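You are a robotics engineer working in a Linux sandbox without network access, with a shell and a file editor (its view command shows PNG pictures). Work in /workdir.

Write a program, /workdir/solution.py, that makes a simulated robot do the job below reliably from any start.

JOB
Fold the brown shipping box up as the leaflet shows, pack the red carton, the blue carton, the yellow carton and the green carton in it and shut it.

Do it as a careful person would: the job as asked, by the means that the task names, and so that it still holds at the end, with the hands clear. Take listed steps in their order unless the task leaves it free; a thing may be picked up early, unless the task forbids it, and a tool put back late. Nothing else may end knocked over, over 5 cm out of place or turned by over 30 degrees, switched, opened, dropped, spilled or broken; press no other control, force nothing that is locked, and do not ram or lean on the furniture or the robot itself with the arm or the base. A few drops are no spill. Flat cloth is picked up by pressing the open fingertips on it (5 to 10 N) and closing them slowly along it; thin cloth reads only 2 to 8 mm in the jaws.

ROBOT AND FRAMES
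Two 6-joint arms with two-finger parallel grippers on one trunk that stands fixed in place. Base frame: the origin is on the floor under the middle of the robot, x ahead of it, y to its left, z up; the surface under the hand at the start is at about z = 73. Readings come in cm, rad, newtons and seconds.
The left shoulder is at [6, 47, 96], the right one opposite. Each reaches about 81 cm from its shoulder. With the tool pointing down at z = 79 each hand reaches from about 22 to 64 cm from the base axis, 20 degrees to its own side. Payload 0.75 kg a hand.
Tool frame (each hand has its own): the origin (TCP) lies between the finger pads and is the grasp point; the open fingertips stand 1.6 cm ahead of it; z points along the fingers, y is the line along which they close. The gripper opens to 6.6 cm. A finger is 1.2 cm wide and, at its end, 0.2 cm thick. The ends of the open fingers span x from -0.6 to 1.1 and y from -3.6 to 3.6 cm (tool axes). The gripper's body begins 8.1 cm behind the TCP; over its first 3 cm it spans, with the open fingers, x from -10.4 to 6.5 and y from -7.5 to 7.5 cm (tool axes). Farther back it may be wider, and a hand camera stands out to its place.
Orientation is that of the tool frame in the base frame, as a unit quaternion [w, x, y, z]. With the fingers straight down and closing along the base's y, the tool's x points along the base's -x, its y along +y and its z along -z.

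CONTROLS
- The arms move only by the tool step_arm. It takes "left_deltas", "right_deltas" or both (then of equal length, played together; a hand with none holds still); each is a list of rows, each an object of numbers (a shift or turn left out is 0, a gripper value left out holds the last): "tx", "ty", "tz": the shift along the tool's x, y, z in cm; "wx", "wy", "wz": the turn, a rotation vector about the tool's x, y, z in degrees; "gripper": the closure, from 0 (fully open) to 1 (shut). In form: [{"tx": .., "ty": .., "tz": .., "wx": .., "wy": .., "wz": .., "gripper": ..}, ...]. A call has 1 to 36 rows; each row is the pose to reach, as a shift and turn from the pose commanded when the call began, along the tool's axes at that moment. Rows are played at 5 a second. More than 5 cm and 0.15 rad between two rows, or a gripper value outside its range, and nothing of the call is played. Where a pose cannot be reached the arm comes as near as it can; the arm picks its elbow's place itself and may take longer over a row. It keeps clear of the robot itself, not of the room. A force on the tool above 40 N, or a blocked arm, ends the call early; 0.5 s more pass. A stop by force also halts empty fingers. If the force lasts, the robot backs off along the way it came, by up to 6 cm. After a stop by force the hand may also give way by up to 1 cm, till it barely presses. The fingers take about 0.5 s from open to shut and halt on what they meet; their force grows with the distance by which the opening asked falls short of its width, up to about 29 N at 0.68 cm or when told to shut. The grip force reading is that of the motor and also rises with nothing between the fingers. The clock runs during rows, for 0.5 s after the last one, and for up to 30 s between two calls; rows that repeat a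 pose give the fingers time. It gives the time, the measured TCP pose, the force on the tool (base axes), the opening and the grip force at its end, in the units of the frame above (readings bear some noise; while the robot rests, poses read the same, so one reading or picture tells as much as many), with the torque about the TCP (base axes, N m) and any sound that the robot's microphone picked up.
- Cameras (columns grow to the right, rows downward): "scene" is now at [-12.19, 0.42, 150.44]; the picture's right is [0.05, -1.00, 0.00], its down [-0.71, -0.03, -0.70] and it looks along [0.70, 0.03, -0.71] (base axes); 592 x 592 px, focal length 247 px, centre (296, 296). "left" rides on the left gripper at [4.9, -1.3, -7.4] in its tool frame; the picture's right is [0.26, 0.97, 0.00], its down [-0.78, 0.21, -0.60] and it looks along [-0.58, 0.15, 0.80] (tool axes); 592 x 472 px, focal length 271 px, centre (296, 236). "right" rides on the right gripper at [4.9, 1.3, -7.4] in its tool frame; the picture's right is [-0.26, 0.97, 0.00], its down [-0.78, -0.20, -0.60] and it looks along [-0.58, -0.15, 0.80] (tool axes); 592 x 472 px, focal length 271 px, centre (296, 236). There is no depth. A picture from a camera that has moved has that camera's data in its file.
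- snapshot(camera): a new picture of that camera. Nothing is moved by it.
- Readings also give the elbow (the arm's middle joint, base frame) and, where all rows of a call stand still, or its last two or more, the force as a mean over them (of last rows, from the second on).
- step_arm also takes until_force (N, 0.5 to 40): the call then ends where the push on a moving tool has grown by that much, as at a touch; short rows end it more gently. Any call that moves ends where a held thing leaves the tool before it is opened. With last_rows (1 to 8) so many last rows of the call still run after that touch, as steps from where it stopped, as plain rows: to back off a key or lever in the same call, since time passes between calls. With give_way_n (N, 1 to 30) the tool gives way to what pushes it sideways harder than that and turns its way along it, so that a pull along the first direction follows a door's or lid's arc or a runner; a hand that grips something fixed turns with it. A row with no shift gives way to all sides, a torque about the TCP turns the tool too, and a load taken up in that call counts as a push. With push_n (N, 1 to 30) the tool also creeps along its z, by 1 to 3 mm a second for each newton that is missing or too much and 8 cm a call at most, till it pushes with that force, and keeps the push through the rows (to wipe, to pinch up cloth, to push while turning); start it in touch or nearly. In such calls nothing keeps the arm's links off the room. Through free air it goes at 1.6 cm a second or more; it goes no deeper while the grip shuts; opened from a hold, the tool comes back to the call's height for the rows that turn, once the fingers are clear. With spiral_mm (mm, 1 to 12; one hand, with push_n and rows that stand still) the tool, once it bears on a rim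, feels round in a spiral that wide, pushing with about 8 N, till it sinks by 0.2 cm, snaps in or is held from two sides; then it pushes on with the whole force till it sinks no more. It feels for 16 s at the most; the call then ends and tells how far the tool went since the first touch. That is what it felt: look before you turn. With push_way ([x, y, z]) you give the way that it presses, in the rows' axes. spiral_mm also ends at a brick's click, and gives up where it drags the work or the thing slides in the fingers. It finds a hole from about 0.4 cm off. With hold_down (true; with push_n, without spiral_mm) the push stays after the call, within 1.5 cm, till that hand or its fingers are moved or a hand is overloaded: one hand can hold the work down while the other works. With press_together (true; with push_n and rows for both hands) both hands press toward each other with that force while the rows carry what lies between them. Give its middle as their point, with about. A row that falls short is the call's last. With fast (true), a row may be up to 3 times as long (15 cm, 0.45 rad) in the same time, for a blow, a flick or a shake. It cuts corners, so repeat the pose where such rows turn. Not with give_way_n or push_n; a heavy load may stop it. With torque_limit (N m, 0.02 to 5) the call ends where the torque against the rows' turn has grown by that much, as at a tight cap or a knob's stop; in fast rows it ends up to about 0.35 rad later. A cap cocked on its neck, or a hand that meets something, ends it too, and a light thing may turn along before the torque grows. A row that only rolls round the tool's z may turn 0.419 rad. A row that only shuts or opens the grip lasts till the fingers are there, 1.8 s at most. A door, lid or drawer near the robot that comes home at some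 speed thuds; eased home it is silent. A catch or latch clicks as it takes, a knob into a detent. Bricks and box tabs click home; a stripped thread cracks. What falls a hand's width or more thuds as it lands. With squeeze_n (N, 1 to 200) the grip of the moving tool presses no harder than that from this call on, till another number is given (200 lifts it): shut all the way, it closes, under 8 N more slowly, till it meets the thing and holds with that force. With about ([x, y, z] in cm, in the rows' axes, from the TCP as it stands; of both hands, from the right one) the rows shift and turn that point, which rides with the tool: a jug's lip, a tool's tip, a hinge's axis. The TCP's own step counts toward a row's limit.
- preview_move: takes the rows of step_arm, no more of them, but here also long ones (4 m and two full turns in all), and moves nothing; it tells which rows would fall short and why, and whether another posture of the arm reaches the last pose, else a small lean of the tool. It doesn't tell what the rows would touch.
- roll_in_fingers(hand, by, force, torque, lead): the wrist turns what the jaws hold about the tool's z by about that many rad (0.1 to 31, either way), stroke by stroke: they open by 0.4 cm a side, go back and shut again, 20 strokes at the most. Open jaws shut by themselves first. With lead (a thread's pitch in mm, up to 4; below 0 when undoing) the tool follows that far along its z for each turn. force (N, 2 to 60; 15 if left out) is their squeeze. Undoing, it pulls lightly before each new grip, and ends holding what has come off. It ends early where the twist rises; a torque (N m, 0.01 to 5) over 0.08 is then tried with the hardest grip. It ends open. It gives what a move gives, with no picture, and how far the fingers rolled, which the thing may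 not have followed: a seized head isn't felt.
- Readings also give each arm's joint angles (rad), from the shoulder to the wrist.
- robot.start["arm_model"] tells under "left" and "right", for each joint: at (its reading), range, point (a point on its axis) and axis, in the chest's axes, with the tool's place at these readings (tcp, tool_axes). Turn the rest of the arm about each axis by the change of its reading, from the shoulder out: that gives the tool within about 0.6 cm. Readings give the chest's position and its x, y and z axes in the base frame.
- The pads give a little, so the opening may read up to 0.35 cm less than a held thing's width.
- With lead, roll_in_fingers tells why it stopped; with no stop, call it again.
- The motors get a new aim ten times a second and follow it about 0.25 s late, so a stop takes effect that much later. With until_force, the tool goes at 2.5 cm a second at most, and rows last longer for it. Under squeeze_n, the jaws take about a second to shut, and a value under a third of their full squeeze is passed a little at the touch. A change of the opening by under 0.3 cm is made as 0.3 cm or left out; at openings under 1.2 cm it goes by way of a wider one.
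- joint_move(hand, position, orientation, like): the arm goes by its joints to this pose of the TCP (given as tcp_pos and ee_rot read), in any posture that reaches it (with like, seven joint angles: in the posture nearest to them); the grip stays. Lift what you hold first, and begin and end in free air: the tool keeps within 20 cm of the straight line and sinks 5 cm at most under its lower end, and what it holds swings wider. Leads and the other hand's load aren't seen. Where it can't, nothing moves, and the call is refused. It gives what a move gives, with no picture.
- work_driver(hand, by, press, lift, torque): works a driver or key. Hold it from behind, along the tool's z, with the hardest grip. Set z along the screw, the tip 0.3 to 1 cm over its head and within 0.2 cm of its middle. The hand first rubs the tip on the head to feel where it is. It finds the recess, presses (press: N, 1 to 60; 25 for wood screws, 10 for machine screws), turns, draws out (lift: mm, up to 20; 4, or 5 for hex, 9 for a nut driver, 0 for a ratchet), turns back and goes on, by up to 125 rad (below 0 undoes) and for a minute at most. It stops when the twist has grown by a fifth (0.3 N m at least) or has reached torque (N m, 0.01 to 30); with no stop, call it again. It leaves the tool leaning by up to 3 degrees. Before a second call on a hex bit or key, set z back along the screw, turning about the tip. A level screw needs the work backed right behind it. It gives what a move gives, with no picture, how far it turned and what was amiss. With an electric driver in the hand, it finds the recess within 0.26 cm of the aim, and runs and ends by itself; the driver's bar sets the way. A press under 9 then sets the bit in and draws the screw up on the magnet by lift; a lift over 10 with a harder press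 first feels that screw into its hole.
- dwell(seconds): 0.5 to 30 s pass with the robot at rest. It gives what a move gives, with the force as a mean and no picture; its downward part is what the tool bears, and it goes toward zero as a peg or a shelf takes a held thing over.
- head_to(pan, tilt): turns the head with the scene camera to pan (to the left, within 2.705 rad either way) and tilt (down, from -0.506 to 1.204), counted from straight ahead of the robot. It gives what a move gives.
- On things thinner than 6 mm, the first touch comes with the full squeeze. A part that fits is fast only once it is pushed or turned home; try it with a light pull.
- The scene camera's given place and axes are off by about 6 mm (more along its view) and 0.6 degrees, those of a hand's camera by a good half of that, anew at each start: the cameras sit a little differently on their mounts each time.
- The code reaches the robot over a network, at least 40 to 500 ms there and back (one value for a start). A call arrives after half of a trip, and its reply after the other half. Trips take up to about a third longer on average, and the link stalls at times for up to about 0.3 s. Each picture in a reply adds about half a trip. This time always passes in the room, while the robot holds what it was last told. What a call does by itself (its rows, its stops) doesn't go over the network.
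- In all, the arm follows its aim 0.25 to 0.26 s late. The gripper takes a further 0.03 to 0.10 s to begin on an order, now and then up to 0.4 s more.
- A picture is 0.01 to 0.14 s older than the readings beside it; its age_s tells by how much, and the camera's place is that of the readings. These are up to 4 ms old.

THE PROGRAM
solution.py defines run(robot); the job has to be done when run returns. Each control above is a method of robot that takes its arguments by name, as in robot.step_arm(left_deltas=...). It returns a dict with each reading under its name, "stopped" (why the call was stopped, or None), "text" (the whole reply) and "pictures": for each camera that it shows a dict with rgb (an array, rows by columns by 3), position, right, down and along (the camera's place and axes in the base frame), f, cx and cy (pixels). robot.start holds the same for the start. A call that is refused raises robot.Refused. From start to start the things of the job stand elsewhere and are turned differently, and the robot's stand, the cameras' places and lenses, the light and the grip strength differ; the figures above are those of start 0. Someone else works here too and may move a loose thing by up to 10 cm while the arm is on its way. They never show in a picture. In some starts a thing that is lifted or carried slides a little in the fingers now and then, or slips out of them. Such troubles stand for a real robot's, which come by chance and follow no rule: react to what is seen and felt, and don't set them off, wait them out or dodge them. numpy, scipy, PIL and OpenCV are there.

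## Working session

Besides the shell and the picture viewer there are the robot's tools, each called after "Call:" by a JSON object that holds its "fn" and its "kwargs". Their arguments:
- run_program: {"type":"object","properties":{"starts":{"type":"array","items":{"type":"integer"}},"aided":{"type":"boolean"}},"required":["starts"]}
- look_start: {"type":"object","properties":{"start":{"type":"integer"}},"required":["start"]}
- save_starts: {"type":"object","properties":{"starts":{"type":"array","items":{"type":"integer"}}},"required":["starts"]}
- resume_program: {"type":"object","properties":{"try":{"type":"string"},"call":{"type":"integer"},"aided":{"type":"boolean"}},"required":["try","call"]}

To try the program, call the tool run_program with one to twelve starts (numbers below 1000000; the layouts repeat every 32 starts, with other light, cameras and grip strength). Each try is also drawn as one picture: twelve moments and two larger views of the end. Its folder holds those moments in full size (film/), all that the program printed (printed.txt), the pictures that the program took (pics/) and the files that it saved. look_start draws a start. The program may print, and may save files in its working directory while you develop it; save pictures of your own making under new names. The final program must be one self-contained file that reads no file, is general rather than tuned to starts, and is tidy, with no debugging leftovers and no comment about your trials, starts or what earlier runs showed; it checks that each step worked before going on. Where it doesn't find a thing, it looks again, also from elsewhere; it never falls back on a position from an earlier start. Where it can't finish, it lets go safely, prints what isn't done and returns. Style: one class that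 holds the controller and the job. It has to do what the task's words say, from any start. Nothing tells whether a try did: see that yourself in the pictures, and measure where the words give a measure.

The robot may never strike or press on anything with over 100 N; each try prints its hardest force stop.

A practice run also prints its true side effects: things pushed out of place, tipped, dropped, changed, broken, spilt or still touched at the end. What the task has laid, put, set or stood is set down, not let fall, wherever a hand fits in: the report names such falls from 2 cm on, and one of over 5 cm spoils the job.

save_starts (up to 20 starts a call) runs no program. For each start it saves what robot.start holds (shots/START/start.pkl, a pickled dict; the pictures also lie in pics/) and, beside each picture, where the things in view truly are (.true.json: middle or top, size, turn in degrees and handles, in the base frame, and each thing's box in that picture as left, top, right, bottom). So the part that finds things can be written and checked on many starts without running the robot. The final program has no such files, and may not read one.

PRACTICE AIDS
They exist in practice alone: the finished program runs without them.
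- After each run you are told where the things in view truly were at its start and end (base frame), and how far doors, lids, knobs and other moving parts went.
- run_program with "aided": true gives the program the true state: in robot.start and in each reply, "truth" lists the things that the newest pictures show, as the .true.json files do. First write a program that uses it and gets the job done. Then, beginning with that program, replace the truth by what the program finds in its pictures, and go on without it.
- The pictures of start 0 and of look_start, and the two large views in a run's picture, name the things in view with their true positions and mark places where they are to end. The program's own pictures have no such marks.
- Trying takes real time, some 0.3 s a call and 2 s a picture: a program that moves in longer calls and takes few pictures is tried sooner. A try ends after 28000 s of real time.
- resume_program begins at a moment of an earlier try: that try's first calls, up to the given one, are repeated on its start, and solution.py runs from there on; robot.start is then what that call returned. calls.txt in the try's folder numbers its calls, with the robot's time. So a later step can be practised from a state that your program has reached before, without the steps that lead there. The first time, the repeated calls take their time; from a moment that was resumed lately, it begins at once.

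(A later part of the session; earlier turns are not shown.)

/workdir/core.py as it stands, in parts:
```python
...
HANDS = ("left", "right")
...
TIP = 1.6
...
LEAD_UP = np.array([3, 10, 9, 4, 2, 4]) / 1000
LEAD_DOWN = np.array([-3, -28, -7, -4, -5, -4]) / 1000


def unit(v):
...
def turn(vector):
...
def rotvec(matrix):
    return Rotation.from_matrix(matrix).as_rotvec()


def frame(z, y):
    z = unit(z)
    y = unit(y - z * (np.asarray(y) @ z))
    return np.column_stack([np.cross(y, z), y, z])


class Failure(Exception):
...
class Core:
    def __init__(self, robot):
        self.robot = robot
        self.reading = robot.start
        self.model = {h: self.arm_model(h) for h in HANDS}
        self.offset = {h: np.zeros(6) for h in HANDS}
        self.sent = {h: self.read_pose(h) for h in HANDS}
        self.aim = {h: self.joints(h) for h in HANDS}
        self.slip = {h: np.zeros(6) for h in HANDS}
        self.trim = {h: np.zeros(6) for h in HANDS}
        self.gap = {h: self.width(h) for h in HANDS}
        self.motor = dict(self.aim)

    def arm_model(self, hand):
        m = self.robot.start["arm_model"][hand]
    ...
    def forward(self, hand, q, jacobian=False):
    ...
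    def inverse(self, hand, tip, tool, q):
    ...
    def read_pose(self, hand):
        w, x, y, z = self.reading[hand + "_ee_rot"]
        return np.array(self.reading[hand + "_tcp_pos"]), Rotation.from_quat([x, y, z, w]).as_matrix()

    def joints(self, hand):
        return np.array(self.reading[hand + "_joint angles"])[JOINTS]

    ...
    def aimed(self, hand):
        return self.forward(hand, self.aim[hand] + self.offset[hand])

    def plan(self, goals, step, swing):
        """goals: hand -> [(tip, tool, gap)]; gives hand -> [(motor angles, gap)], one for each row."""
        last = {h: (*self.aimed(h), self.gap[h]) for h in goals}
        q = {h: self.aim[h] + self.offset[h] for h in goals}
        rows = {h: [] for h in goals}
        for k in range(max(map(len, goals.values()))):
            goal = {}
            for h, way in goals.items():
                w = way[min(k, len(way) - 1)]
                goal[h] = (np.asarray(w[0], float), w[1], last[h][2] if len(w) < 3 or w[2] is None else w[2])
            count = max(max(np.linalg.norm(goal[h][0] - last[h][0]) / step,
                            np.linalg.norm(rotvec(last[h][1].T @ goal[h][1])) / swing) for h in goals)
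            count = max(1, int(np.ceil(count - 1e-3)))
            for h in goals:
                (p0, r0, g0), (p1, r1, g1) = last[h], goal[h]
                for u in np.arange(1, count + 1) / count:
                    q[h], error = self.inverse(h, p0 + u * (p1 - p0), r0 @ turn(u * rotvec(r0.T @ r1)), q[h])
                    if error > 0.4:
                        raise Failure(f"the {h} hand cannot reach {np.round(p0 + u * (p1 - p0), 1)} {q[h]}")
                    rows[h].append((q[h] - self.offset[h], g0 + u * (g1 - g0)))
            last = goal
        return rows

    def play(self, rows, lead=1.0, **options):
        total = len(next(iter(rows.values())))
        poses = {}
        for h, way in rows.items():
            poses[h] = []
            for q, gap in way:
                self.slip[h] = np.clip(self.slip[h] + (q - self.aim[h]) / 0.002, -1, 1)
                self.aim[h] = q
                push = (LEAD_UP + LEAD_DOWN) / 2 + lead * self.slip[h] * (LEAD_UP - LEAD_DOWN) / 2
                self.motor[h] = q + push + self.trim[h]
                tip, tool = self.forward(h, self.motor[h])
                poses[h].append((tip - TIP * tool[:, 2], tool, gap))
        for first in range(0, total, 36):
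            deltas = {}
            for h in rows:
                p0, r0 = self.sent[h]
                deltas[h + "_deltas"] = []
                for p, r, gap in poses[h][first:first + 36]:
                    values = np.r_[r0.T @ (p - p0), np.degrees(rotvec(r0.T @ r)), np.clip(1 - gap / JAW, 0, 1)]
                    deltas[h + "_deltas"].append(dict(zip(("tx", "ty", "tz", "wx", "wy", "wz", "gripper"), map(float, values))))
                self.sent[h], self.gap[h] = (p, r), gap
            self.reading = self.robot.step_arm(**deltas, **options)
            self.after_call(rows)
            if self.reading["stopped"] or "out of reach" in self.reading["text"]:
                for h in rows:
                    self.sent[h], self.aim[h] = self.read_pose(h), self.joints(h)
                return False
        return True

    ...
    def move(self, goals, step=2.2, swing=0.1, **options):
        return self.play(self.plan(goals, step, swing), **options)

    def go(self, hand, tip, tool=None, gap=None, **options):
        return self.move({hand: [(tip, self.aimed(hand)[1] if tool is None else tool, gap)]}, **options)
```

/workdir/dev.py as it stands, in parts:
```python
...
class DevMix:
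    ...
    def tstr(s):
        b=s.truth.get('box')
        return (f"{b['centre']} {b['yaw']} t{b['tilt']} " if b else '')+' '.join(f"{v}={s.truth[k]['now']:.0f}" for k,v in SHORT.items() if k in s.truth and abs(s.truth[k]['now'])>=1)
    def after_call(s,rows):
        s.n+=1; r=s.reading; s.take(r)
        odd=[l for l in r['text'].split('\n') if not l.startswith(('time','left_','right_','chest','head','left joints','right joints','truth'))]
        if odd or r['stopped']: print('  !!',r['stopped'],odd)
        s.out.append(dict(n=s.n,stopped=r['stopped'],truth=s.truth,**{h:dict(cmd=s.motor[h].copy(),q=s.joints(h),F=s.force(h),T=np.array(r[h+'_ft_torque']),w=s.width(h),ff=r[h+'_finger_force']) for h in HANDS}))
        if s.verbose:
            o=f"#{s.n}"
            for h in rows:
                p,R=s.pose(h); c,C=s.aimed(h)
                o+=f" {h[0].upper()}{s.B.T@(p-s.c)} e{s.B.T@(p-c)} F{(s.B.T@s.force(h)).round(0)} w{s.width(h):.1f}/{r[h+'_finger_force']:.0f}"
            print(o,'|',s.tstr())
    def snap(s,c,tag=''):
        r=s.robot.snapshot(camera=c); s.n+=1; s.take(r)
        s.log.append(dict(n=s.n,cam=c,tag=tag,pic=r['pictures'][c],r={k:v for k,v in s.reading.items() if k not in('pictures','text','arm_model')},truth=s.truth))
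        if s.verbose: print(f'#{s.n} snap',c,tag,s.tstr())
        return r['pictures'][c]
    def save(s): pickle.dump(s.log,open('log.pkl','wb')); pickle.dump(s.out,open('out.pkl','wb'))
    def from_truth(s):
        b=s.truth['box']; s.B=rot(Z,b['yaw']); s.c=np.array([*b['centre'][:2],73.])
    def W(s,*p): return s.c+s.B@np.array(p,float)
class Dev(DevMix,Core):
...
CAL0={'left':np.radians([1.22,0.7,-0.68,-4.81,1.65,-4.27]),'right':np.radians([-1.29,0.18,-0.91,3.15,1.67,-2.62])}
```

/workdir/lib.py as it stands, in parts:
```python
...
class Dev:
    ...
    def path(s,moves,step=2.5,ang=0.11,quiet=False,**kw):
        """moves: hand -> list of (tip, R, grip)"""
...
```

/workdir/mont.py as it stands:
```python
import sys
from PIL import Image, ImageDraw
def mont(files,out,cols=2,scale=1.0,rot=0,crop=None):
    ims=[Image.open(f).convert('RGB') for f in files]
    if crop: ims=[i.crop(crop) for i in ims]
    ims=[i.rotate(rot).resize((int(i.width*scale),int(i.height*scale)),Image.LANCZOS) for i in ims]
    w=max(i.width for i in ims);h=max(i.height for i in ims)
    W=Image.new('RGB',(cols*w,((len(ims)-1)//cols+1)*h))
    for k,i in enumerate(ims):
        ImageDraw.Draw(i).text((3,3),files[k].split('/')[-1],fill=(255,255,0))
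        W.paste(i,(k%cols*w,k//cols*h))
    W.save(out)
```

Call:
{"fn": "run_program", "kwargs": {"starts": [0], "aided": true}}

```text
start 0: the program ran to its end; ended at 41 s after 30 calls; force stops 2, the hardest at 40 N; side effects: none; picture: runs/010_start0/film.png
truly, at the start (base frame, cm): brown shipping box middle [43.1, 3.1, 73.1], turned 161.0 degrees; red carton middle [51.0, 33.5, 74.2], turned -124.0 degrees; brown shipping box inside top [43.1, 3.0, 73.3], turned 161.0 degrees; blue carton middle [40.9, 43.4, 74.2], turned 110.0 degrees; yellow carton middle [37.6, -35.3, 73.9], turned 110.0 degrees; green carton middle [61.9, -40.6, 74.1], turned -74.0 degrees; brown shipping box lid middle [36.3, -16.4, 73.1], turned to 0.0 degrees (shut 90.0, open 0.0); brown shipping box back wall middle [39.6, -6.9, 73.1], turned to -0.0 degrees (shut 90.0, open 0.0); brown shipping box left lid wing middle [46.6, -20.3, 73.1], turned to 0.0 degrees (shut 90.0, open 0.0); brown shipping box right front ear middle [35.3, 17.2, 73.1], turned to -0.0 degrees (shut 90.0, open 0.0); brown shipping box lid flap middle [33.1, -25.4, 73.1], turned to 0.0 degrees (shut 90.0, open 0.0); brown shipping box left back ear middle [51.0, -10.8, 73.1], turned to 0.0 degrees (shut 90.0, open 0.0); brown shipping box right lid wing middle [25.8, -13.0, 73.1], turned to 0.0 degrees (shut 90.0, open 0.0); brown shipping box wall top middle [47.5, 15.7, 73.1], turned to -0.0 degrees (shut 90.0, open 0.0); brown shipping box front wall middle [46.6, 13.1, 73.1], turned to -0.0 degrees (shut 90.0, open 0.0); brown shipping box inner wall middle [48.4, 18.2, 73.1], turned to -0.0 degrees (shut 90.0, open 0.0)
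truly, at the end (base frame, cm): brown shipping box middle [45.1, 1.7, 73.1], turned 161.0 degrees; red carton middle [51.0, 33.5, 74.2], turned -124.0 degrees; brown shipping box inside top [45.1, 1.6, 73.3], turned 161.0 degrees; blue carton middle [40.9, 43.4, 74.2], turned 110.0 degrees; yellow carton middle [37.6, -35.3, 73.9], turned 110.0 degrees; green carton middle [61.9, -40.6, 74.1], turned -74.0 degrees; brown shipping box right side middle [33.8, 5.7, 73.2], turned to 0.4 degrees (shut 90.0, open 0.0); brown shipping box right back ear middle [30.3, -4.2, 73.2], turned to 0.5 degrees (shut 90.0, open 0.0); brown shipping box right front ear middle [37.3, 15.9, 73.2], turned to 0.4 degrees (shut 90.0, open 0.0); brown shipping box back wall middle [41.6, -8.2, 73.2], turned to 0.0 degrees (shut 90.0, open 0.0); brown shipping box front wall middle [48.6, 11.7, 73.2], turned to 0.1 degrees (shut 90.0, open 0.0); brown shipping box wall top middle [49.6, 14.3, 73.2], turned to -0.0 degrees (shut 90.0, open 0.0); brown shipping box right lid wing middle [27.8, -14.4, 73.2], turned to 0.0 degrees (shut 90.0, open 0.0); brown shipping box inner wall middle [50.4, 16.8, 73.2], turned to -0.0 degrees (shut 90.0, open 0.0); brown shipping box lid middle [38.3, -17.7, 73.2], turned to -0.0 degrees (shut 90.0, open 0.0); brown shipping box left side middle [56.5, -2.3, 73.1], turned to -0.0 degrees (shut 90.0, open 0.0)
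truly, parts that move: brown shipping box lid turns from 90 (shut) to 0 (open) degrees: 0 at the start, -0.2 to 0 on the way, -0 at the end; brown shipping box back wall turns from 90 (shut) to 0 (open) degrees: -0 at the start, -0 to 0.2 on the way, 0 at the end; brown shipping box left lid wing turns from 90 (shut) to 0 (open) degrees: 0 at the start, 0 to 0 on the way, -0 at the end; brown shipping box right front ear turns from 90 (shut) to 0 (open) degrees: -0 at the start, -0 to 0.4 on the way, 0.4 at the end; brown shipping box lid flap turns from 90 (shut) to 0 (open) degrees: 0 at the start, 0 to 0 on the way, 0 at the end; brown shipping box left back ear turns from 90 (shut) to 0 (open) degrees: 0 at the start, 0 to 0.5 on the way, 0.4 at the end; brown shipping box right lid wing turns from 90 (shut) to 0 (open) degrees: 0 at the start, 0 to 0 on the way, 0 at the end; brown shipping box wall top turns from 90 (shut) to 0 (open) degrees: -0 at the start, -0 to -0 on the way, -0 at the end
1 L[11.5   0.2   0.94] e[-0.6   0.79  1.88] F[ 9. -4. 19.] w5.2/0 | [43.8, 2.7, 73.1] 161.0 t0 
  !! None ['stops so far: 1, the hardest at 40 N']
#12 L[11.32  0.16  1.26] e[-0.66  0.75  1.9 ] F[ 9. -6. 18.] w5.1/0 | [43.8, 2.7, 73.1] 161.0 t0 
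  !! None ['stops so far: 1, the hardest at 40 N']
#13 L[11.19  0.17  1.58] e[-0.65  0.76  1.94] F[ 9. -5. 18.] w5.1/0 | [43.8, 2.7, 73.1] 161.0 t0 
#14 snap left  [43.8, 2.7, 73.1] 161.0 t0 
#15 snap scene  [43.8, 2.7, 73.1] 161.0 t0 
  !! None ['stops so far: 1, the hardest at 40 N']
#16 L[11.52  0.24  1.92] e[-0.91  0.83  1.92] F[-10.   5.   9.] w6.6/0 | [44.1, 2.5, 73.1] 161.0 t0 
  !! None ['stops so far: 1, the hardest at 40 N']
#17 L[11.91  0.24  0.08] e[-0.99  0.83  1.78] F[-6.  5.  8.] w6.6/0 | [44.1, 2.5, 73.1] 161.0 t0 
#18 snap left  [44.1, 2.5, 73.1] 161.0 t0 
  !! None ['stops so far: 1, the hardest at 40 N']
#19 L[11.7   0.21  0.12] e[-0.66  0.8   1.82] F[11. -6. 20.] w5.3/0 | [43.8, 2.7, 73.1] 161.0 t0 
  !! None ['stops so far: 1, the hardest at 40 N']
#20 L[11.33  0.25  0.35] e[-0.67  0.84  1.84] F[10. -5. 20.] w4.7/0 | [43.9, 2.6, 73.1] 162.0 t0 
  !! None ['stops so far: 1, the hardest at 40 N']
#21 L[11.04  0.24  0.49] e[-0.53  0.83  1.84] F[11. -5. 20.] w4.1/0 | [43.9, 2.6, 73.1] 162.0 t0 
  !! None ['stops so far: 1, the hardest at 40 N']
#22 L[10.51  0.27  0.57] e[-0.55  0.86  1.88] F[10. -3. 18.] w2.9/0 | [43.8, 2.7, 73.1] 161.0 t0 
  !! None ['stops so far: 1, the hardest at 40 N']
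#23 L[10.13  0.21  0.54] e[-0.42  0.8   1.89] F[10. -4. 19.] w1.8/0 | [43.7, 2.7, 73.1] 162.0 t0 
  !! None ['stops so far: 1, the hardest at 40 N']
#24 L[9.73 0.16 0.37] e[-0.34  0.74  1.9 ] F[13. -6. 21.] w0.8/0 | [43.5, 2.8, 73.1] 162.0 t0 
#25 snap left  [43.5, 2.8, 73.1] 162.0 t0 
#26 snap scene  [43.5, 2.8, 73.1] 162.0 t0 
  !! stopped in row 1 (left hand): the force on the tool passed its limit at 40 N (the readings are from after the stop); the commanded pose is now the measured one ['stops so far: 2, the hardest at 40 N', 'stopped in row 1 (left hand): the force on the tool passed its limit at 40 N (the readings are from after the stop); the commanded pose is now the measured one']
#27 L[9.74 0.25 0.57] e[-1.96  0.55  1.27] F[-7.  3.  6.] w1.4/0 | [43.8, 2.6, 73.2] 161.0 t0 
  !! None ['stops so far: 2, the hardest at 40 N']
#28 L[8.64 1.81 7.23] e[ 0.17 -0.25 -0.07] F[-7.  4. -2.] w5.0/0 | [45.1, 1.7, 73.1] 161.0 t0 
#29 snap left  [45.1, 1.7, 73.1] 161.0 t0 
#30 snap scene  [45.1, 1.7, 73.1] 161.0 t0
```

```bash
cd /workdir; grep -v "stops so far: ., the hardest at 40 N'\]" runs/010_start0/printed.txt | head -14 | cut -c1-260; python - <<'E'
from mont import mont
import glob
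f=sorted(glob.glob('runs/010_start0/pics/0*_left.png'))[1:]
print(f)
mont(f[:4],'pics/a.png',2,.9)
E
cat > t6.py <<'E'
import pickle,sys,numpy as np
from core import *
np.set_printoptions(precision=2,suppress=True,linewidth=170)
class R: start=pickle.load(open('shots/0/start.pkl','rb'))
c=Core(R)
o=pickle.load(open(sys.argv[1]+'/out.pkl','rb'))
for e in o:
    a=e['left']; p,r,J=c.forward('left',a['q'],True)
    J=J.copy(); J[:3]/=100
    # torque about TCP -> about tip
    T=a['T']+np.cross(-TIP*r[:,2]/100,a['F'])
    tau=J.T@np.r_[a['F'],T]; dq=(a['q']-a['cmd'])*1000
    print(e['n'],tau,dq)
E
python t6.py runs/010_start0
```

```text
#1 L[10.7   0.76  3.22] e[-0.19 -0.12  0.09] F[ 4. -4.  2.] w6.6/0 | [43.1, 3.1, 73.1] 161.0 t0 
#2 L[11.8   0.07  0.62] e[-0.13 -0.05  0.09] F[-2.  1.  2.] w6.6/0 | [43.1, 3.1, 73.1] 161.0 t0 
#3 L[12.01 -0.09  0.17] e[-0.2   0.    0.34] F[-1. -1. 15.] w6.6/0 | [43.1, 3.1, 73.1] 161.0 t0 
#4 L[11.99 -0.17  0.17] e[-0.51  0.12  1.04] F[ 0. -2. 21.] w6.6/0 | [43.1, 3.1, 73.1] 161.0 t0 
#5 L[12.03 -0.11  0.21] e[-0.88  0.48  2.08] F[ 2. -4. 33.] w6.6/0 | [43.1, 3.1, 73.1] 161.0 t0 
#6 snap left  [43.1, 3.1, 73.1] 161.0 t0 
#7 L[12.31 -0.1   0.15] e[-0.2   0.49  2.  ] F[ 17. -11.  29.] w6.0/5 | [43.1, 3.1, 73.1] 161.0 t0 
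  !! stopped in row 1 (left hand): the force on the tool passed its limit at 40 N (the readings are from after the stop); the commanded pose is now the measured one ['stops so far: 1, the hardest at 40 N', 'stopped in row 1 (left hand): the force on the tool p
#8 L[12.63 -0.08  0.16] e[0.38 0.51 2.  ] F[ 4. -2.  6.] w5.4/2 | [43.1, 3.1, 73.1] 161.0 t0 
#9 L[11.59  0.23  0.29] e[-0.61  0.82  1.85] F[11. -6. 20.] w5.2/0 | [43.7, 2.7, 73.1] 161.0 t0 
#10 L[11.56  0.26  0.62] e[-0.61  0.85  1.87] F[10. -5. 20.] w5.2/0 | [43.8, 2.7, 73.1] 161.0 t0 
#11 L[11.5   0.2   0.94] e[-0.6   0.79  1.88] F[ 9. -4. 19.] w5.2/0 | [43.8, 2.7, 73.1] 161.0 t0 
#12 L[11.32  0.16  1.26] e[-0.66  0.75  1.9 ] F[ 9. -6. 18.] w5.1/0 | [43.8, 2.7, 73.1] 161.0 t0 
#13 L[11.19  0.17  1.58] e[-0.65  0.76  1.94] F[ 9. -5. 18.] w5.1/0 | [43.8, 2.7, 73.1] 161.0 t0 
['runs/010_start0/pics/007_left.png', 'runs/010_start0/pics/017_left.png', 'runs/010_start0/pics/021_left.png', 'runs/010_start0/pics/030_left.png', 'runs/010_start0/pics/034_left.png']
1 [-0.34  0.42  1.93 -0.14  1.25 -0.02] [ -4.1  -13.78  11.21  -5.71  -2.16  -2.15]
2 [-0.27 -1.19 -1.08 -0.09 -0.29 -0.03] [ -3.54 -12.86  -6.85  -2.29   0.84  -3.76]
3 [-0.53 -6.47 -2.97  0.05  0.34 -0.09] [ -3.94 -16.63  -9.96  -1.23   6.66  -5.67]
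4 [-0.44 -9.12 -3.77  0.21  0.72 -0.02] [ -6.35 -31.01 -11.31  -0.1   10.35  -7.65]
5 [ -0.63 -13.78  -5.2    0.18   1.4   -0.11] [ -4.94 -50.51 -17.44  -1.34  20.93  -8.63]
7 [ 1.19 -8.62  2.03  0.55  4.3  -0.09] [ 10.56 -56.22  14.1   -3.68  14.33   6.73]
8 [ 0.6  -1.92  0.23  0.19  0.8  -0.08] [ 16.97 -56.46  13.91   1.86  34.88  -1.33]
9 [ 1.02 -7.31 -0.34  0.22  1.95  0.02] [  7.09 -49.67   8.61   1.67  -7.21   2.63]
10 [ 1.23 -7.69 -0.78  0.44  2.16  0.04] [  7.97 -52.13  12.3    2.14 -12.28   7.22]
11 [ 1.28 -7.84 -1.31  0.64  2.23 -0.03] [  7.02 -50.58   9.28   3.25  -6.17   7.53]
12 [ 0.67 -7.18 -0.64  0.46  2.91 -0.01] [  3.17 -47.2    3.57   9.22  -0.44   4.74]
13 [ 0.81 -7.34 -1.06  0.82  2.97  0.03] [  3.43 -50.95   9.65  10.44  -5.8    0.82]
16 [-1.19 -6.8  -5.42  0.62 -1.61 -0.09] [ -4.03 -13.79  -9.    10.04  -7.7   -1.88]
17 [-0.08 -5.42 -4.92  0.31 -1.42  0.05] [ -3.63  -7.41 -13.57   8.26  -7.02  -6.34]
19 [ 1.18 -7.25 -0.23  0.25  1.77  0.04] [  9.63 -47.84   5.88  -1.73  -5.05  13.91]
20 [ 0.97 -7.86 -0.92  0.24  1.87 -0.01] [  6.91 -47.96   5.62   1.31  -6.07   4.73]
21 [ 1.15 -7.85 -0.69  0.4   2.39 -0.01] [  7.7  -49.99  10.46   4.13  -7.1    6.55]
22 [ 1.73 -7.23 -0.9   0.83  2.37  0.01] [  5.32 -48.26   7.27  11.58  -3.35  -0.94]
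23 [ 1.34 -7.72 -1.01  0.88  2.81  0.06] [  7.55 -53.59  17.97   7.51  -8.79   3.96]
24 [ 1.43 -7.58 -0.04  0.94  3.76  0.01] [  6.09 -50.9   14.85  14.38  -0.85   0.34]
27 [-0.91 -4.78 -4.02  0.17 -1.34 -0.03] [-102.8   250.39 -475.22  202.29  522.83 -180.55]
28 [-0.37 -0.17 -2.06 -0.   -1.49  0.03] [-4.58 22.28  4.35  3.41  1.37  1.44]
```

View /workdir/pics/a.png

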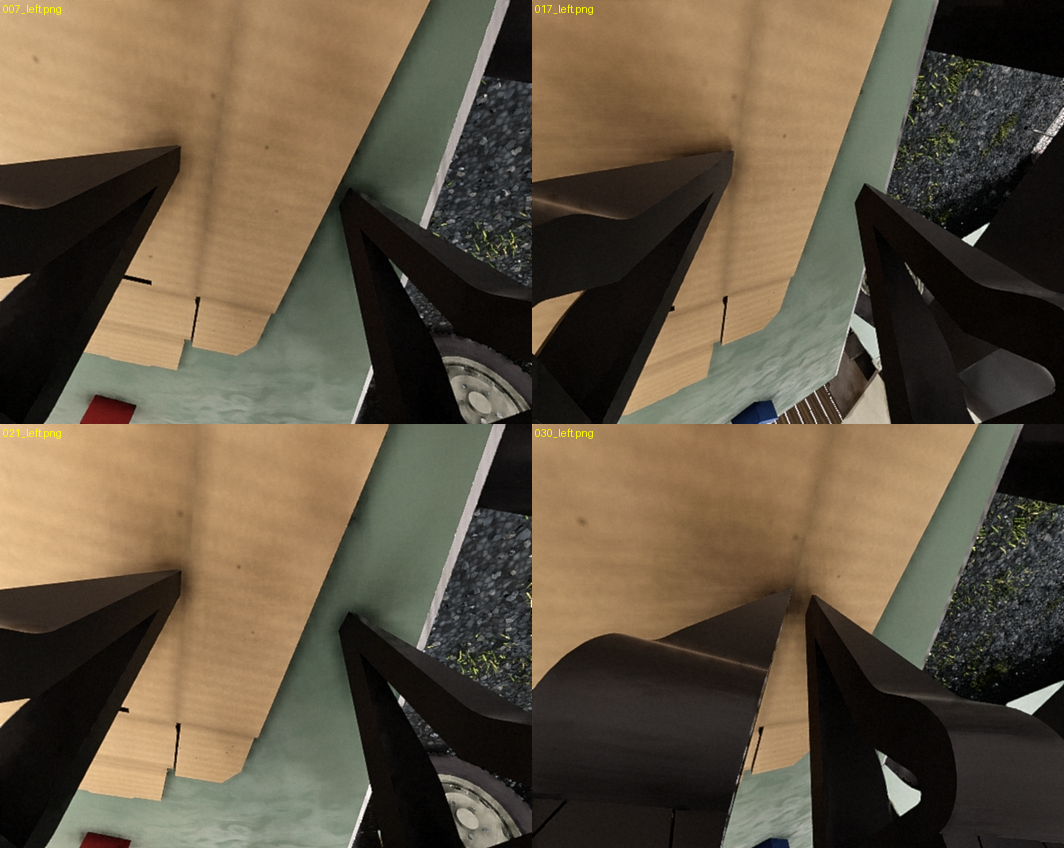

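```bash
cd /workdir; python - <<'E'
s=open('core.py').read()
s=s.replace("""LEAD_DOWN = np.array([-3, -28, -7, -4, -5, -4]) / 1000
""","""LEAD_DOWN = np.array([-3, -28, -7, -4, -5, -4]) / 1000
STIFFNESS = np.array([200, 270, 270, 60, 75, 40])
""")
a=s.index("    def plan(self"); b=s.index("        for first in range(0, total, 36)")
s=s[:a]+'''    def plan(self, goals, step, swing):
        """goals: hand -> [(tip, tool, gap, push)]; gives hand -> [(joint angles, gap, push)], one for each row."""
        last = {h: (*self.aimed(h), self.gap[h], self.push[h]) for h in goals}
        q = {h: self.aim[h] + self.offset[h] for h in goals}
        rows = {h: [] for h in goals}
        for k in range(max(map(len, goals.values()))):
            goal = {}
            for h, way in goals.items():
                tip, tool, gap, push = (*way[min(k, len(way) - 1)], None, None)[:4]
                goal[h] = (np.asarray(tip, float), tool, last[h][2] if gap is None else gap,
                           np.zeros(3) if push is None else np.asarray(push, float))
            count = max(max(np.linalg.norm(goal[h][0] - last[h][0]) / step,
                            np.linalg.norm(rotvec(last[h][1].T @ goal[h][1])) / swing,
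                            np.linalg.norm(goal[h][3] - last[h][3]) / 5) for h in goals)
            count = max(1, int(np.ceil(count - 1e-3)))
            for h in goals:
                (p0, r0, g0, f0), (p1, r1, g1, f1) = last[h], goal[h]
                for u in np.arange(1, count + 1) / count:
                    q[h], error = self.inverse(h, p0 + u * (p1 - p0), r0 @ turn(u * rotvec(r0.T @ r1)), q[h])
                    if error > 0.4:
                        raise Failure(f"the {h} hand cannot reach {np.round(p0 + u * (p1 - p0), 1)} {q[h]}")
                    rows[h].append((q[h] - self.offset[h], g0 + u * (g1 - g0), f0 + u * (f1 - f0)))
            last = goal
        return rows

    def play(self, rows, lead=1.0, **options):
        total = len(next(iter(rows.values())))
        poses = {}
        for h, way in rows.items():
            poses[h] = []
            for q, gap, push in way:
                self.slip[h] = np.clip(self.slip[h] + (q - self.aim[h]) / 0.002, -1, 1)
                self.aim[h], self.push[h] = q, push
                ahead = (LEAD_UP + LEAD_DOWN) / 2 + lead * self.slip[h] * (LEAD_UP - LEAD_DOWN) / 2
                bend = push @ self.forward(h, q + self.offset[h], True)[2][:3] / 100 / STIFFNESS
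                self.motor[h] = q + ahead + bend + self.trim[h]
                tip, tool = self.forward(h, self.motor[h])
                poses[h].append((tip - TIP * tool[:, 2], tool, gap))
'''+s[b:]
s=s.replace("""        self.motor = dict(self.aim)
""","""        self.motor = dict(self.aim)
        self.push = {h: np.zeros(3) for h in HANDS}
""").replace("""self.sent[h], self.aim[h] = self.read_pose(h), self.joints(h)""","""self.sent[h], self.aim[h], self.push[h] = self.read_pose(h), self.joints(h), np.zeros(3)""")
s=s.replace("def go(self, hand, tip, tool=None, gap=None, **options):","def go(self, hand, tip, tool=None, gap=None, push=None, **options):").replace("else tool, gap)]}","else tool, gap, push)]}")
open('core.py','w').write(s)
s=open('dev.py').read()
s=s.replace("'truth'))]","'truth','stops so far','stopped in'))]").replace("print('  !!',r['stopped'],odd)","print('  !!',s.n,(r['stopped'] or '')[:90],odd)")
open('dev.py','w').write(s)
E
cat > solution.py <<'E'
import sys; sys.path.insert(0,'/workdir')
from dev import *
def run(robot):
    d=Dev(robot); d.offset=CAL0; d.from_truth(); W=d.W; B=d.B
    try:
        h='left'
        def pose(th,gap,P,up=0,x=8.7):
            a=np.radians(th); y=B@[np.cos(a),0,np.sin(a)]; z=B@[np.sin(a),0,-np.cos(a)]
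            return (W(x,0,.3+up)+y*gap/2,frame(z,y),gap,-P*Z)
        P=15
        d.move({h:[pose(-1.5,6.6,0,3)]})
        d.move({h:[pose(-1.5,6.6,0,.4)]},step=1)
        d.move({h:[pose(-1.5,6.6,0,0),pose(-1.5,6.6,P)]},step=.3)
        d.move({h:[pose(-1.5,5.8,P)]},step=.1)
        d.move({h:[pose(-1.5,5.3,P)]},step=.1)
        d.snap('left')
        for th in (3,10,17,24,31): 
            d.move({h:[pose(th,5.3,P)]},swing=.03)
        d.snap('left'); d.snap('scene')
        d.move({h:[pose(31,6.6,P)]},step=.2)
        d.move({h:[pose(0,6.6,P)]},swing=.05)
        d.snap('left')
        for g,th in ((5.5,0),(4.8,5),(4,10),(3,15),(2,20),(1,20)):
            d.move({h:[pose(th,g,P,x=9)]},swing=.03,step=.2)
        d.snap('left'); d.snap('scene')
        d.move({h:[pose(0,5,P)]},swing=.05,step=.3)
        d.move({h:[pose(0,5,0,7)]})
        d.snap('left'); d.snap('scene')
    finally: d.save()
E
```

```text
(no output)
```

Call:
{"fn": "run_program", "kwargs": {"starts": [0], "aided": true}}

```text
start 0: the program ran to its end; ended at 46 s after 28 calls; force stops 0; side effects: none; picture: runs/011_start0/film.png
truly, at the start (base frame, cm): brown shipping box middle [43.1, 3.1, 73.1], turned 161.0 degrees; red carton middle [51.0, 33.5, 74.2], turned -124.0 degrees; brown shipping box inside top [43.1, 3.0, 73.3], turned 161.0 degrees; blue carton middle [40.9, 43.4, 74.2], turned 110.0 degrees; yellow carton middle [37.6, -35.3, 73.9], turned 110.0 degrees; green carton middle [61.9, -40.6, 74.1], turned -74.0 degrees; brown shipping box lid middle [36.3, -16.4, 73.1], turned to 0.0 degrees (shut 90.0, open 0.0); brown shipping box back wall middle [39.6, -6.9, 73.1], turned to -0.0 degrees (shut 90.0, open 0.0); brown shipping box left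 lid wing middle [46.6, -20.3, 73.1], turned to 0.0 degrees (shut 90.0, open 0.0); brown shipping box right front ear middle [35.3, 17.2, 73.1], turned to -0.0 degrees (shut 90.0, open 0.0); brown shipping box lid flap middle [33.1, -25.4, 73.1], turned to 0.0 degrees (shut 90.0, open 0.0); brown shipping box left back ear middle [51.0, -10.8, 73.1], turned to 0.0 degrees (shut 90.0, open 0.0); brown shipping box right lid wing middle [25.8, -13.0, 73.1], turned to 0.0 degrees (shut 90.0, open 0.0); brown shipping box wall top middle [47.5, 15.7, 73.1], turned to -0.0 degrees (shut 90.0, open 0.0); brown shipping box front wall middle [46.6, 13.1, 73.1], turned to -0.0 degrees (shut 90.0, open 0.0); brown shipping box inner wall middle [48.4, 18.2, 73.1], turned to -0.0 degrees (shut 90.0, open 0.0)
truly, at the end (base frame, cm): brown shipping box middle [43.7, 3.1, 73.1], turned 160.0 degrees; red carton middle [51.0, 33.5, 74.2], turned -124.0 degrees; brown shipping box inside top [43.6, 2.9, 73.3], turned 160.0 degrees; blue carton middle [40.9, 43.4, 74.2], turned 110.0 degrees; yellow carton middle [37.6, -35.3, 73.9], turned 110.0 degrees; green carton middle [61.9, -40.6, 74.1], turned -74.0 degrees; brown shipping box right side middle [32.3, 7.1, 73.2], turned to 0.0 degrees (shut 90.0, open 0.0); brown shipping box right back ear middle [28.8, -2.8, 73.2], turned to 0.4 degrees (shut 90.0, open 0.0); brown shipping box right front ear middle [35.9, 17.2, 73.2], turned to 0.3 degrees (shut 90.0, open 0.0); brown shipping box back wall middle [40.1, -6.9, 73.2], turned to 0.0 degrees (shut 90.0, open 0.0); brown shipping box front wall middle [47.2, 13.0, 73.2], turned to 0.1 degrees (shut 90.0, open 0.0); brown shipping box wall top middle [48.2, 15.6, 73.2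], turned to -0.0 degrees (shut 90.0, open 0.0); brown shipping box inner wall middle [49.1, 18.1, 73.2], turned to -0.0 degrees (shut 90.0, open 0.0); brown shipping box right lid wing middle [26.2, -12.9, 73.2], turned to 0.3 degrees (shut 90.0, open 0.0); brown shipping box lid middle [36.7, -16.4, 73.2], turned to -0.0 degrees (shut 90.0, open 0.0); brown shipping box left side middle [55.0, -1.0, 73.2], turned to 0.2 degrees (shut 90.0, open 0.0)
truly, parts that move: brown shipping box lid turns from 90 (shut) to 0 (open) degrees: 0 at the start, -0.1 to 0 on the way, -0 at the end; brown shipping box back wall turns from 90 (shut) to 0 (open) degrees: -0 at the start, -0 to 0.1 on the way, 0 at the end; brown shipping box left lid wing turns from 90 (shut) to 0 (open) degrees: 0 at the start, 0 to 0 on the way, -0 at the end; brown shipping box right front ear turns from 90 (shut) to 0 (open) degrees: -0 at the start, -0 to 0.3 on the way, 0.3 at the end; brown shipping box lid flap turns from 90 (shut) to 0 (open) degrees: 0 at the start, 0 to 0 on the way, 0 at the end; brown shipping box left back ear turns from 90 (shut) to 0 (open) degrees: 0 at the start, 0 to 0.1 on the way, 0.1 at the end; brown shipping box right lid wing turns from 90 (shut) to 0 (open) degrees: 0 at the start, 0 to 0.3 on the way, 0.3 at the end; brown shipping box wall top turns from 90 (shut) to 0 (open) degrees: -0 at the start, -0 to -0 on the way, -0 at the end
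#1 L[11.93 -0.07  3.27] e[-0.07 -0.07  0.05] F[ 4. -4.  2.] w6.6/0 | [43.1, 3.1, 73.1] 161.0 t0 
#2 L[12.02 -0.11  0.63] e[ 0.02 -0.11  0.02] F[ 3. -3.  2.] w6.6/0 | [43.1, 3.1, 73.1] 161.0 t0 
#3 L[12.03 -0.09  0.11] e[ 0.03 -0.09 -0.1 ] F[ 6. -4. 16.] w6.6/0 | [43.1, 3.1, 73.1] 161.0 t0 
#4 L[11.83 -0.08  0.11] e[ 0.23 -0.08 -0.11] F[ 8. -4. 16.] w6.0/8 | [43.0, 3.1, 73.1] 161.0 t0 
#5 L[11.71 -0.09  0.18] e[ 0.36 -0.09 -0.05] F[ 7. -2. 17.] w5.4/3 | [43.4, 2.9, 73.1] 160.0 t0 
#6 snap left  [43.4, 2.9, 73.1] 160.0 t0 
#7 L[11.69 -0.05  0.39] e[ 0.35 -0.05 -0.05] F[ 9. -4. 17.] w5.4/3 | [43.4, 2.9, 73.1] 160.0 t0 sR=5
#8 L[11.46 -0.05  0.68] e[ 0.15 -0.05 -0.08] F[ 8. -5. 17.] w5.1/0 | [43.5, 2.9, 73.1] 161.0 t0 
#9 L[11.35  0.01  1.01] e[ 0.11  0.01 -0.07] F[ 9. -5. 17.] w5.1/0 | [43.5, 2.9, 73.1] 161.0 t0 
#10 L[11.21 -0.05  1.32] e[ 0.09 -0.05 -0.06] F[10. -6. 18.] w5.1/0 | [43.5, 2.9, 73.1] 161.0 t0 
#11 L[10.94 -0.06  1.54] e[-0.03 -0.06 -0.13] F[13. -8. 19.] w5.0/0 | [43.6, 2.7, 73.1] 161.0 t0 
#12 snap left  [43.6, 2.7, 73.1] 161.0 t0 
#13 snap scene  [43.6, 2.7, 73.1] 161.0 t0 
#14 L[11.16  0.16  1.96] e[-0.37  0.17 -0.04] F[-9.  4.  9.] w6.5/0 | [44.0, 2.5, 73.1] 161.0 t0 
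#15 L[11.95 -0.15  0.22] e[-0.05 -0.15 -0.08] F[-7.  5.  4.] w6.6/0 | [43.8, 2.9, 73.1] 161.0 t0 
#16 snap left  [43.8, 2.9, 73.1] 161.0 t0 
#17 L[11.92 -0.23  0.17] e[ 0.17 -0.23 -0.13] F[ 7. -4. 17.] w5.5/0 | [43.4, 3.1, 73.1] 161.0 t0 
#18 L[11.53 -0.27  0.47] e[ 0.14 -0.27 -0.04] F[ 8. -6. 16.] w4.8/0 | [43.4, 3.2, 73.1] 161.0 t0 
#19 L[11.21 -0.24  0.55] e[ 0.24 -0.24 -0.1 ] F[10. -5. 17.] w3.8/0 | [43.3, 3.2, 73.1] 161.0 t0 
#20 L[10.64 -0.17  0.66] e[ 0.19 -0.17 -0.03] F[11. -7. 19.] w3.2/0 | [43.4, 3.0, 73.1] 161.0 t0 
#21 L[10.07 -0.08  0.56] e[ 0.13 -0.08 -0.08] F[11. -6. 19.] w1.8/0 | [43.3, 3.0, 73.1] 161.0 t0 
#22 L[ 9.55 -0.04  0.39] e[ 0.08 -0.04 -0.08] F[ 5. -3. 16.] w0.8/0 | [43.3, 2.9, 73.1] 161.0 t0 
#23 snap left  [43.3, 2.9, 73.1] 161.0 t0 
#24 snap scene  [43.3, 2.9, 73.1] 161.0 t0 
#25 L[11.14 -0.15  0.29] e[-0.06 -0.15 -0.01] F[-7.  6.  6.] w4.9/0 | [43.8, 2.8, 73.1] 160.0 t0 
#26 L[11.1  -0.04  7.26] e[-0.1  -0.04 -0.04] F[ 0. -0. -4.] w5.0/0 | [43.7, 3.1, 73.1] 160.0 t0 
#27 snap left  [43.7, 3.1, 73.1] 160.0 t0 
#28 snap scene  [43.7, 3.1, 73.1] 160.0 t0
```

```bash
cd /workdir; cat > solution.py <<'E'
import sys; sys.path.insert(0,'/workdir')
from dev import *
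def run(robot):
    d=Dev(robot); d.offset=CAL0; d.from_truth(); W=d.W; B=d.B
    try:
        h='left'
        def pose(ph,gap,P,up=0,sq=0,out=0):
            a=np.radians(ph); y=B@[np.cos(a),0,np.sin(a)]; z=B@[np.sin(a),0,-np.cos(a)]
            zo=.3+gap*np.sin(a); th=np.arcsin(max(0,zo-.1)/4.78)
            return (W(9.65+4.78*np.cos(th)+out,0,zo+up)-y*gap/2,frame(z,y),gap-sq,-P*Z)
        P=20
        d.move({h:[pose(-2,6.6,0,3,out=.4)]})
        d.move({h:[pose(-2,6.6,0,.4,out=.4)]},step=1)
        d.move({h:[pose(-2,6.6,0,0,out=.4),pose(-2,6.6,5,out=.4),pose(-2,6.4,5)]},step=.2)
        d.move({h:[pose(-1,6.2,P,sq=.2)]},step=.1)
        for ph,g in ((0,5.9),(1.5,5.6),(4,5.4),(8,5.3),(13,5.2),(19,5.2),(25,5.2),(31,5.2)): 
            d.move({h:[pose(ph,g,P,sq=.4)]},swing=.02,step=.1)
            if ph==4: d.snap('left')
        d.snap('left'); d.snap('scene')
        def pose(th,gap,P,up=0,x=9):
            a=np.radians(th); y=B@[np.cos(a),0,np.sin(a)]; z=B@[np.sin(a),0,-np.cos(a)]
            return (W(x,0,.3+up)+y*gap/2,frame(z,y),gap,-P*Z)
        d.move({h:[pose(31,6.6,P)]},step=.2)
        d.move({h:[pose(0,6.6,P)]},swing=.05)
        d.snap('left')
        for g,th in ((5.5,0),(4.8,5),(4,10),(3,15),(2,20),(1,20)):
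            d.move({h:[pose(th,g,P,x=9)]},swing=.03,step=.2)
        d.snap('left'); d.snap('scene')
        d.move({h:[pose(0,5,P)]},swing=.05,step=.3)
        d.move({h:[pose(0,5,0,7)]})
        d.snap('left'); d.snap('scene')
    finally: d.save()
E
```

```text
(no output)
```

Call:
{"fn": "run_program", "kwargs": {"starts": [0], "aided": true}}

```text
start 0: the program ran to its end; ended at 44 s after 30 calls; force stops 0; side effects: none; picture: runs/012_start0/film.png
truly, at the start (base frame, cm): brown shipping box middle [43.1, 3.1, 73.1], turned 161.0 degrees; red carton middle [51.0, 33.5, 74.2], turned -124.0 degrees; brown shipping box inside top [43.1, 3.0, 73.3], turned 161.0 degrees; blue carton middle [40.9, 43.4, 74.2], turned 110.0 degrees; yellow carton middle [37.6, -35.3, 73.9], turned 110.0 degrees; green carton middle [61.9, -40.6, 74.1], turned -74.0 degrees; brown shipping box lid middle [36.3, -16.4, 73.1], turned to 0.0 degrees (shut 90.0, open 0.0); brown shipping box back wall middle [39.6, -6.9, 73.1], turned to -0.0 degrees (shut 90.0, open 0.0); brown shipping box left lid wing middle [46.6, -20.3, 73.1], turned to 0.0 degrees (shut 90.0, open 0.0); brown shipping box right front ear middle [35.3, 17.2, 73.1], turned to -0.0 degrees (shut 90.0, open 0.0); brown shipping box lid flap middle [33.1, -25.4, 73.1], turned to 0.0 degrees (shut 90.0, open 0.0); brown shipping box left back ear middle [51.0, -10.8, 73.1], turned to 0.0 degrees (shut 90.0, open 0.0); brown shipping box right lid wing middle [25.8, -13.0, 73.1], turned to 0.0 degrees (shut 90.0, open 0.0); brown shipping box wall top middle [47.5, 15.7, 73.1], turned to -0.0 degrees (shut 90.0, open 0.0); brown shipping box front wall middle [46.6, 13.1, 73.1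], turned to -0.0 degrees (shut 90.0, open 0.0); brown shipping box inner wall middle [48.4, 18.2, 73.1], turned to -0.0 degrees (shut 90.0, open 0.0)
truly, at the end (base frame, cm): brown shipping box middle [44.1, 2.7, 73.1], turned 160.0 degrees; red carton middle [51.0, 33.5, 74.2], turned -124.0 degrees; brown shipping box inside top [44.0, 2.5, 73.3], turned 160.0 degrees; blue carton middle [40.9, 43.4, 74.2], turned 110.0 degrees; yellow carton middle [37.6, -35.3, 73.9], turned 110.0 degrees; green carton middle [61.9, -40.6, 74.1], turned -74.0 degrees; brown shipping box right side middle [32.7, 6.8, 73.2], turned to 0.0 degrees (shut 90.0, open 0.0); brown shipping box right back ear middle [29.2, -3.1, 73.2], turned to 0.5 degrees (shut 90.0, open 0.0); brown shipping box right front ear middle [36.4, 16.9, 73.2], turned to 0.6 degrees (shut 90.0, open 0.0); brown shipping box back wall middle [40.5, -7.3, 73.2], turned to 0.0 degrees (shut 90.0, open 0.0); brown shipping box front wall middle [47.7, 12.6, 73.2], turned to 0.1 degrees (shut 90.0, open 0.0); brown shipping box wall top middle [48.6, 15.2, 73.2], turned to -0.0 degrees (shut 90.0, open 0.0); brown shipping box inner wall middle [49.5, 17.7, 73.2], turned to -0.0 degrees (shut 90.0, open 0.0); brown shipping box right lid wing middle [26.6, -13.2, 73.2], turned to 0.1 degrees (shut 90.0, open 0.0); brown shipping box lid middle [37.1, -16.7, 73.2], turned to -0.0 degrees (shut 90.0, open 0.0); brown shipping box left side middle [55.4, -1.4, 73.2], turned to 0.2 degrees (shut 90.0, open 0.0)
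truly, parts that move: brown shipping box lid turns from 90 (shut) to 0 (open) degrees: 0 at the start, -0.4 to 0 on the way, -0 at the end; brown shipping box back wall turns from 90 (shut) to 0 (open) degrees: -0 at the start, -0 to 0.4 on the way, 0 at the end; brown shipping box left lid wing turns from 90 (shut) to 0 (open) degrees: 0 at the start, 0 to 0 on the way, -0 at the end; brown shipping box right front ear turns from 90 (shut) to 0 (open) degrees: -0 at the start, -0 to 0.6 on the way, 0.6 at the end; brown shipping box lid flap turns from 90 (shut) to 0 (open) degrees: 0 at the start, 0 to 0 on the way, 0 at the end; brown shipping box left back ear turns from 90 (shut) to 0 (open) degrees: 0 at the start, 0 to 0.2 on the way, 0.2 at the end; brown shipping box right lid wing turns from 90 (shut) to 0 (open) degrees: 0 at the start, 0 to 0.2 on the way, 0.1 at the end; brown shipping box wall top turns from 90 (shut) to 0 (open) degrees: -0 at the start, -0 to -0 on the way, -0 at the end
0.13  3.27] e[-0.09 -0.13  0.09] F[ 4. -4.  2.] w6.6/0 | [43.1, 3.1, 73.1] 161.0 t0 
#2 L[11.34  0.1   0.77] e[-0.19  0.1   0.18] F[ 1. -1.  2.] w6.6/0 | [43.1, 3.1, 73.1] 161.0 t0 
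#3 L[11.35  0.1   0.38] e[0.12 0.1  0.19] F[ 9. -5.  9.] w6.6/0 | [43.1, 3.1, 73.1] 161.0 t0 
#4 L[11.6   0.02  0.16] e[ 0.27  0.02 -0.08] F[ 4. -1. 19.] w6.0/0 | [43.3, 3.1, 73.2] 161.0 t0 
#5 L[11.65  0.04  0.21] e[ 0.18  0.04 -0.09] F[ 4. -1. 19.] w5.6/4 | [43.3, 3.0, 73.1] 161.0 t0 
#6 L[11.67  0.03  0.22] e[ 0.05  0.03 -0.16] F[ 4. -1. 18.] w5.6/12 | [43.3, 3.0, 73.1] 161.0 t0 sR=1
#7 L[11.62 -0.01  0.42] e[-0.08 -0.01 -0.07] F[ 2. -0. 15.] w5.5/12 | [43.3, 3.0, 73.1] 161.0 t0 sR=4
#8 snap left  [43.3, 3.0, 73.1] 161.0 t0 sR=4
#9 L[11.68  0.02  0.57] e[-0.03  0.02 -0.1 ] F[ 5. -3. 18.] w5.4/12 | [43.3, 3.0, 73.1] 161.0 t0 sR=9
#10 L[11.49  0.    0.73] e[-0.21  0.   -0.16] F[ 5. -2. 19.] w4.8/0 | [43.2, 3.1, 73.1] 161.0 t0 
#11 L[11.47 -0.02  0.98] e[-0.12 -0.02 -0.17] F[ 6. -2. 18.] w4.7/0 | [43.2, 3.1, 73.1] 161.0 t0 
#12 L[11.23 -0.05  1.25] e[-0.19 -0.05 -0.15] F[ 9. -5. 20.] w4.6/0 | [43.2, 3.1, 73.1] 161.0 t0 
#13 L[11.12 -0.04  1.41] e[-0.11 -0.04 -0.23] F[13. -7. 22.] w4.6/0 | [43.2, 3.1, 73.1] 161.0 t0 
#14 snap left  [43.2, 3.1, 73.1] 161.0 t0 
#15 snap scene  [43.2, 3.1, 73.1] 161.0 t0 
#16 L[11.44  0.07  1.9 ] e[-0.39  0.07 -0.1 ] F[-7.  4. 12.] w6.5/0 | [43.6, 2.8, 73.1] 161.0 t0 
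#17 L[12.21 -0.17  0.23] e[-0.09 -0.17 -0.07] F[-7.  5.  8.] w6.6/0 | [43.4, 3.1, 73.1] 161.0 t0 
#18 snap left  [43.4, 3.2, 73.1] 161.0 t0 
#19 L[12.06 -0.24  0.22] e[ 0.31 -0.24 -0.08] F[11. -6. 21.] w5.5/0 | [43.1, 3.4, 73.1] 161.0 t0 
#20 L[11.76 -0.11  0.48] e[ 0.37 -0.11 -0.03] F[12. -6. 22.] w5.4/18 | [43.3, 3.2, 73.1] 161.0 t0 sR=6
#21 L[11.47 -0.02  0.52] e[ 0.5  -0.02 -0.13] F[12. -6. 22.] w3.8/0 | [43.8, 2.9, 73.1] 161.0 t0 
#22 L[10.84  0.09  0.68] e[ 0.39  0.09 -0.01] F[11. -6. 21.] w3.1/0 | [43.9, 2.7, 73.1] 161.0 t0 
#23 L[10.28  0.06  0.56] e[ 0.34  0.06 -0.08] F[13. -5. 22.] w2.1/0 | [44.0, 2.7, 73.1] 161.0 t0 
#24 L[9.83 0.19 0.44] e[ 0.36  0.19 -0.03] F[12. -4. 24.] w1.2/0 | [44.0, 2.6, 73.1] 161.0 t0 
#25 snap left  [44.0, 2.6, 73.1] 161.0 t0 
#26 snap scene  [44.0, 2.6, 73.1] 161.0 t0 
#27 L[11.16 -0.47  0.21] e[-0.34 -0.47 -0.09] F[-8.  4.  9.] w5.1/2 | [44.5, 2.4, 73.1] 160.0 t0 
#28 L[11.36 -0.18  7.25] e[-0.14 -0.18 -0.05] F[-0. -0. -4.] w5.0/0 | [44.1, 2.7, 73.1] 160.0 t0 
#29 snap left  [44.1, 2.7, 73.1] 160.0 t0 
#30 snap scene  [44.1, 2.7, 73.1] 160.0 t0
```

```bash
cd /workdir; cat > solution.py <<'E'
import sys; sys.path.insert(0,'/workdir')
from dev import *
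def run(robot):
    d=Dev(robot); d.offset=CAL0; d.from_truth(); W=d.W
    try:
        h='left'
        def pose(ph,gap,P,up=0,sq=0,out=0):
            a=np.radians(ph); u=d.B@U; y=u*np.cos(a)+Z*np.sin(a); z=u*np.sin(a)-Z*np.cos(a)
            zo=.3+gap*np.sin(a); th=np.arcsin(max(0,zo-.1)/L)
            return (W(*H)+u*(L*np.cos(th)+out)+Z*(zo+up)-y*gap/2,frame(z,y*sg),gap-sq,-P*Z)
        def attempt(P,sq,gs,swing,out=.4):
            d.verbose=False; d.from_truth()
            d.move({h:[pose(-2,6.6,0,3,out=out)]})
            d.move({h:[pose(-2,6.6,0,.4,out=out)]},step=1)
            d.move({h:[pose(-2,6.6,0,0,out=out),pose(-2,6.6,8,out=out),pose(-2,6.4,8)]},step=.2)
            d.verbose=True
            d.move({h:[pose(-1,gs[0],P,sq=sq/2),pose(0,gs[1],P,sq=sq)]},step=.2)
            d.move({h:[pose(3,gs[2],P,sq=sq),pose(9,gs[3],P,sq=sq),pose(35,gs[3],P,sq=sq)]},swing=swing)
            d.snap('left')
            d.move({h:[pose(35,6.6,P,out=.8)]},step=.3)
            d.verbose=False
            d.move({h:[pose(0,6.6,0,5,out=1)]})
            d.snap('left'); print('after',d.tstr())
        U=X; H=(9.65,0,0); L=4.78; sg=1
        attempt(20,.4,(6.1,5.6,5.4,5.2),.11)
        if abs(d.truth['right side']['now'])<3: attempt(26,.6,(6.1,5.6,5.4,5.2),.11)
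        U=-Y; H=(12,-7.8,0); L=5.72; sg=1
        attempt(14,.3,(6.3,6.1,6.0,6.0),.08,out=.3)
        d.snap('scene')
    finally: d.save()
E
```

```text
(no output)
```

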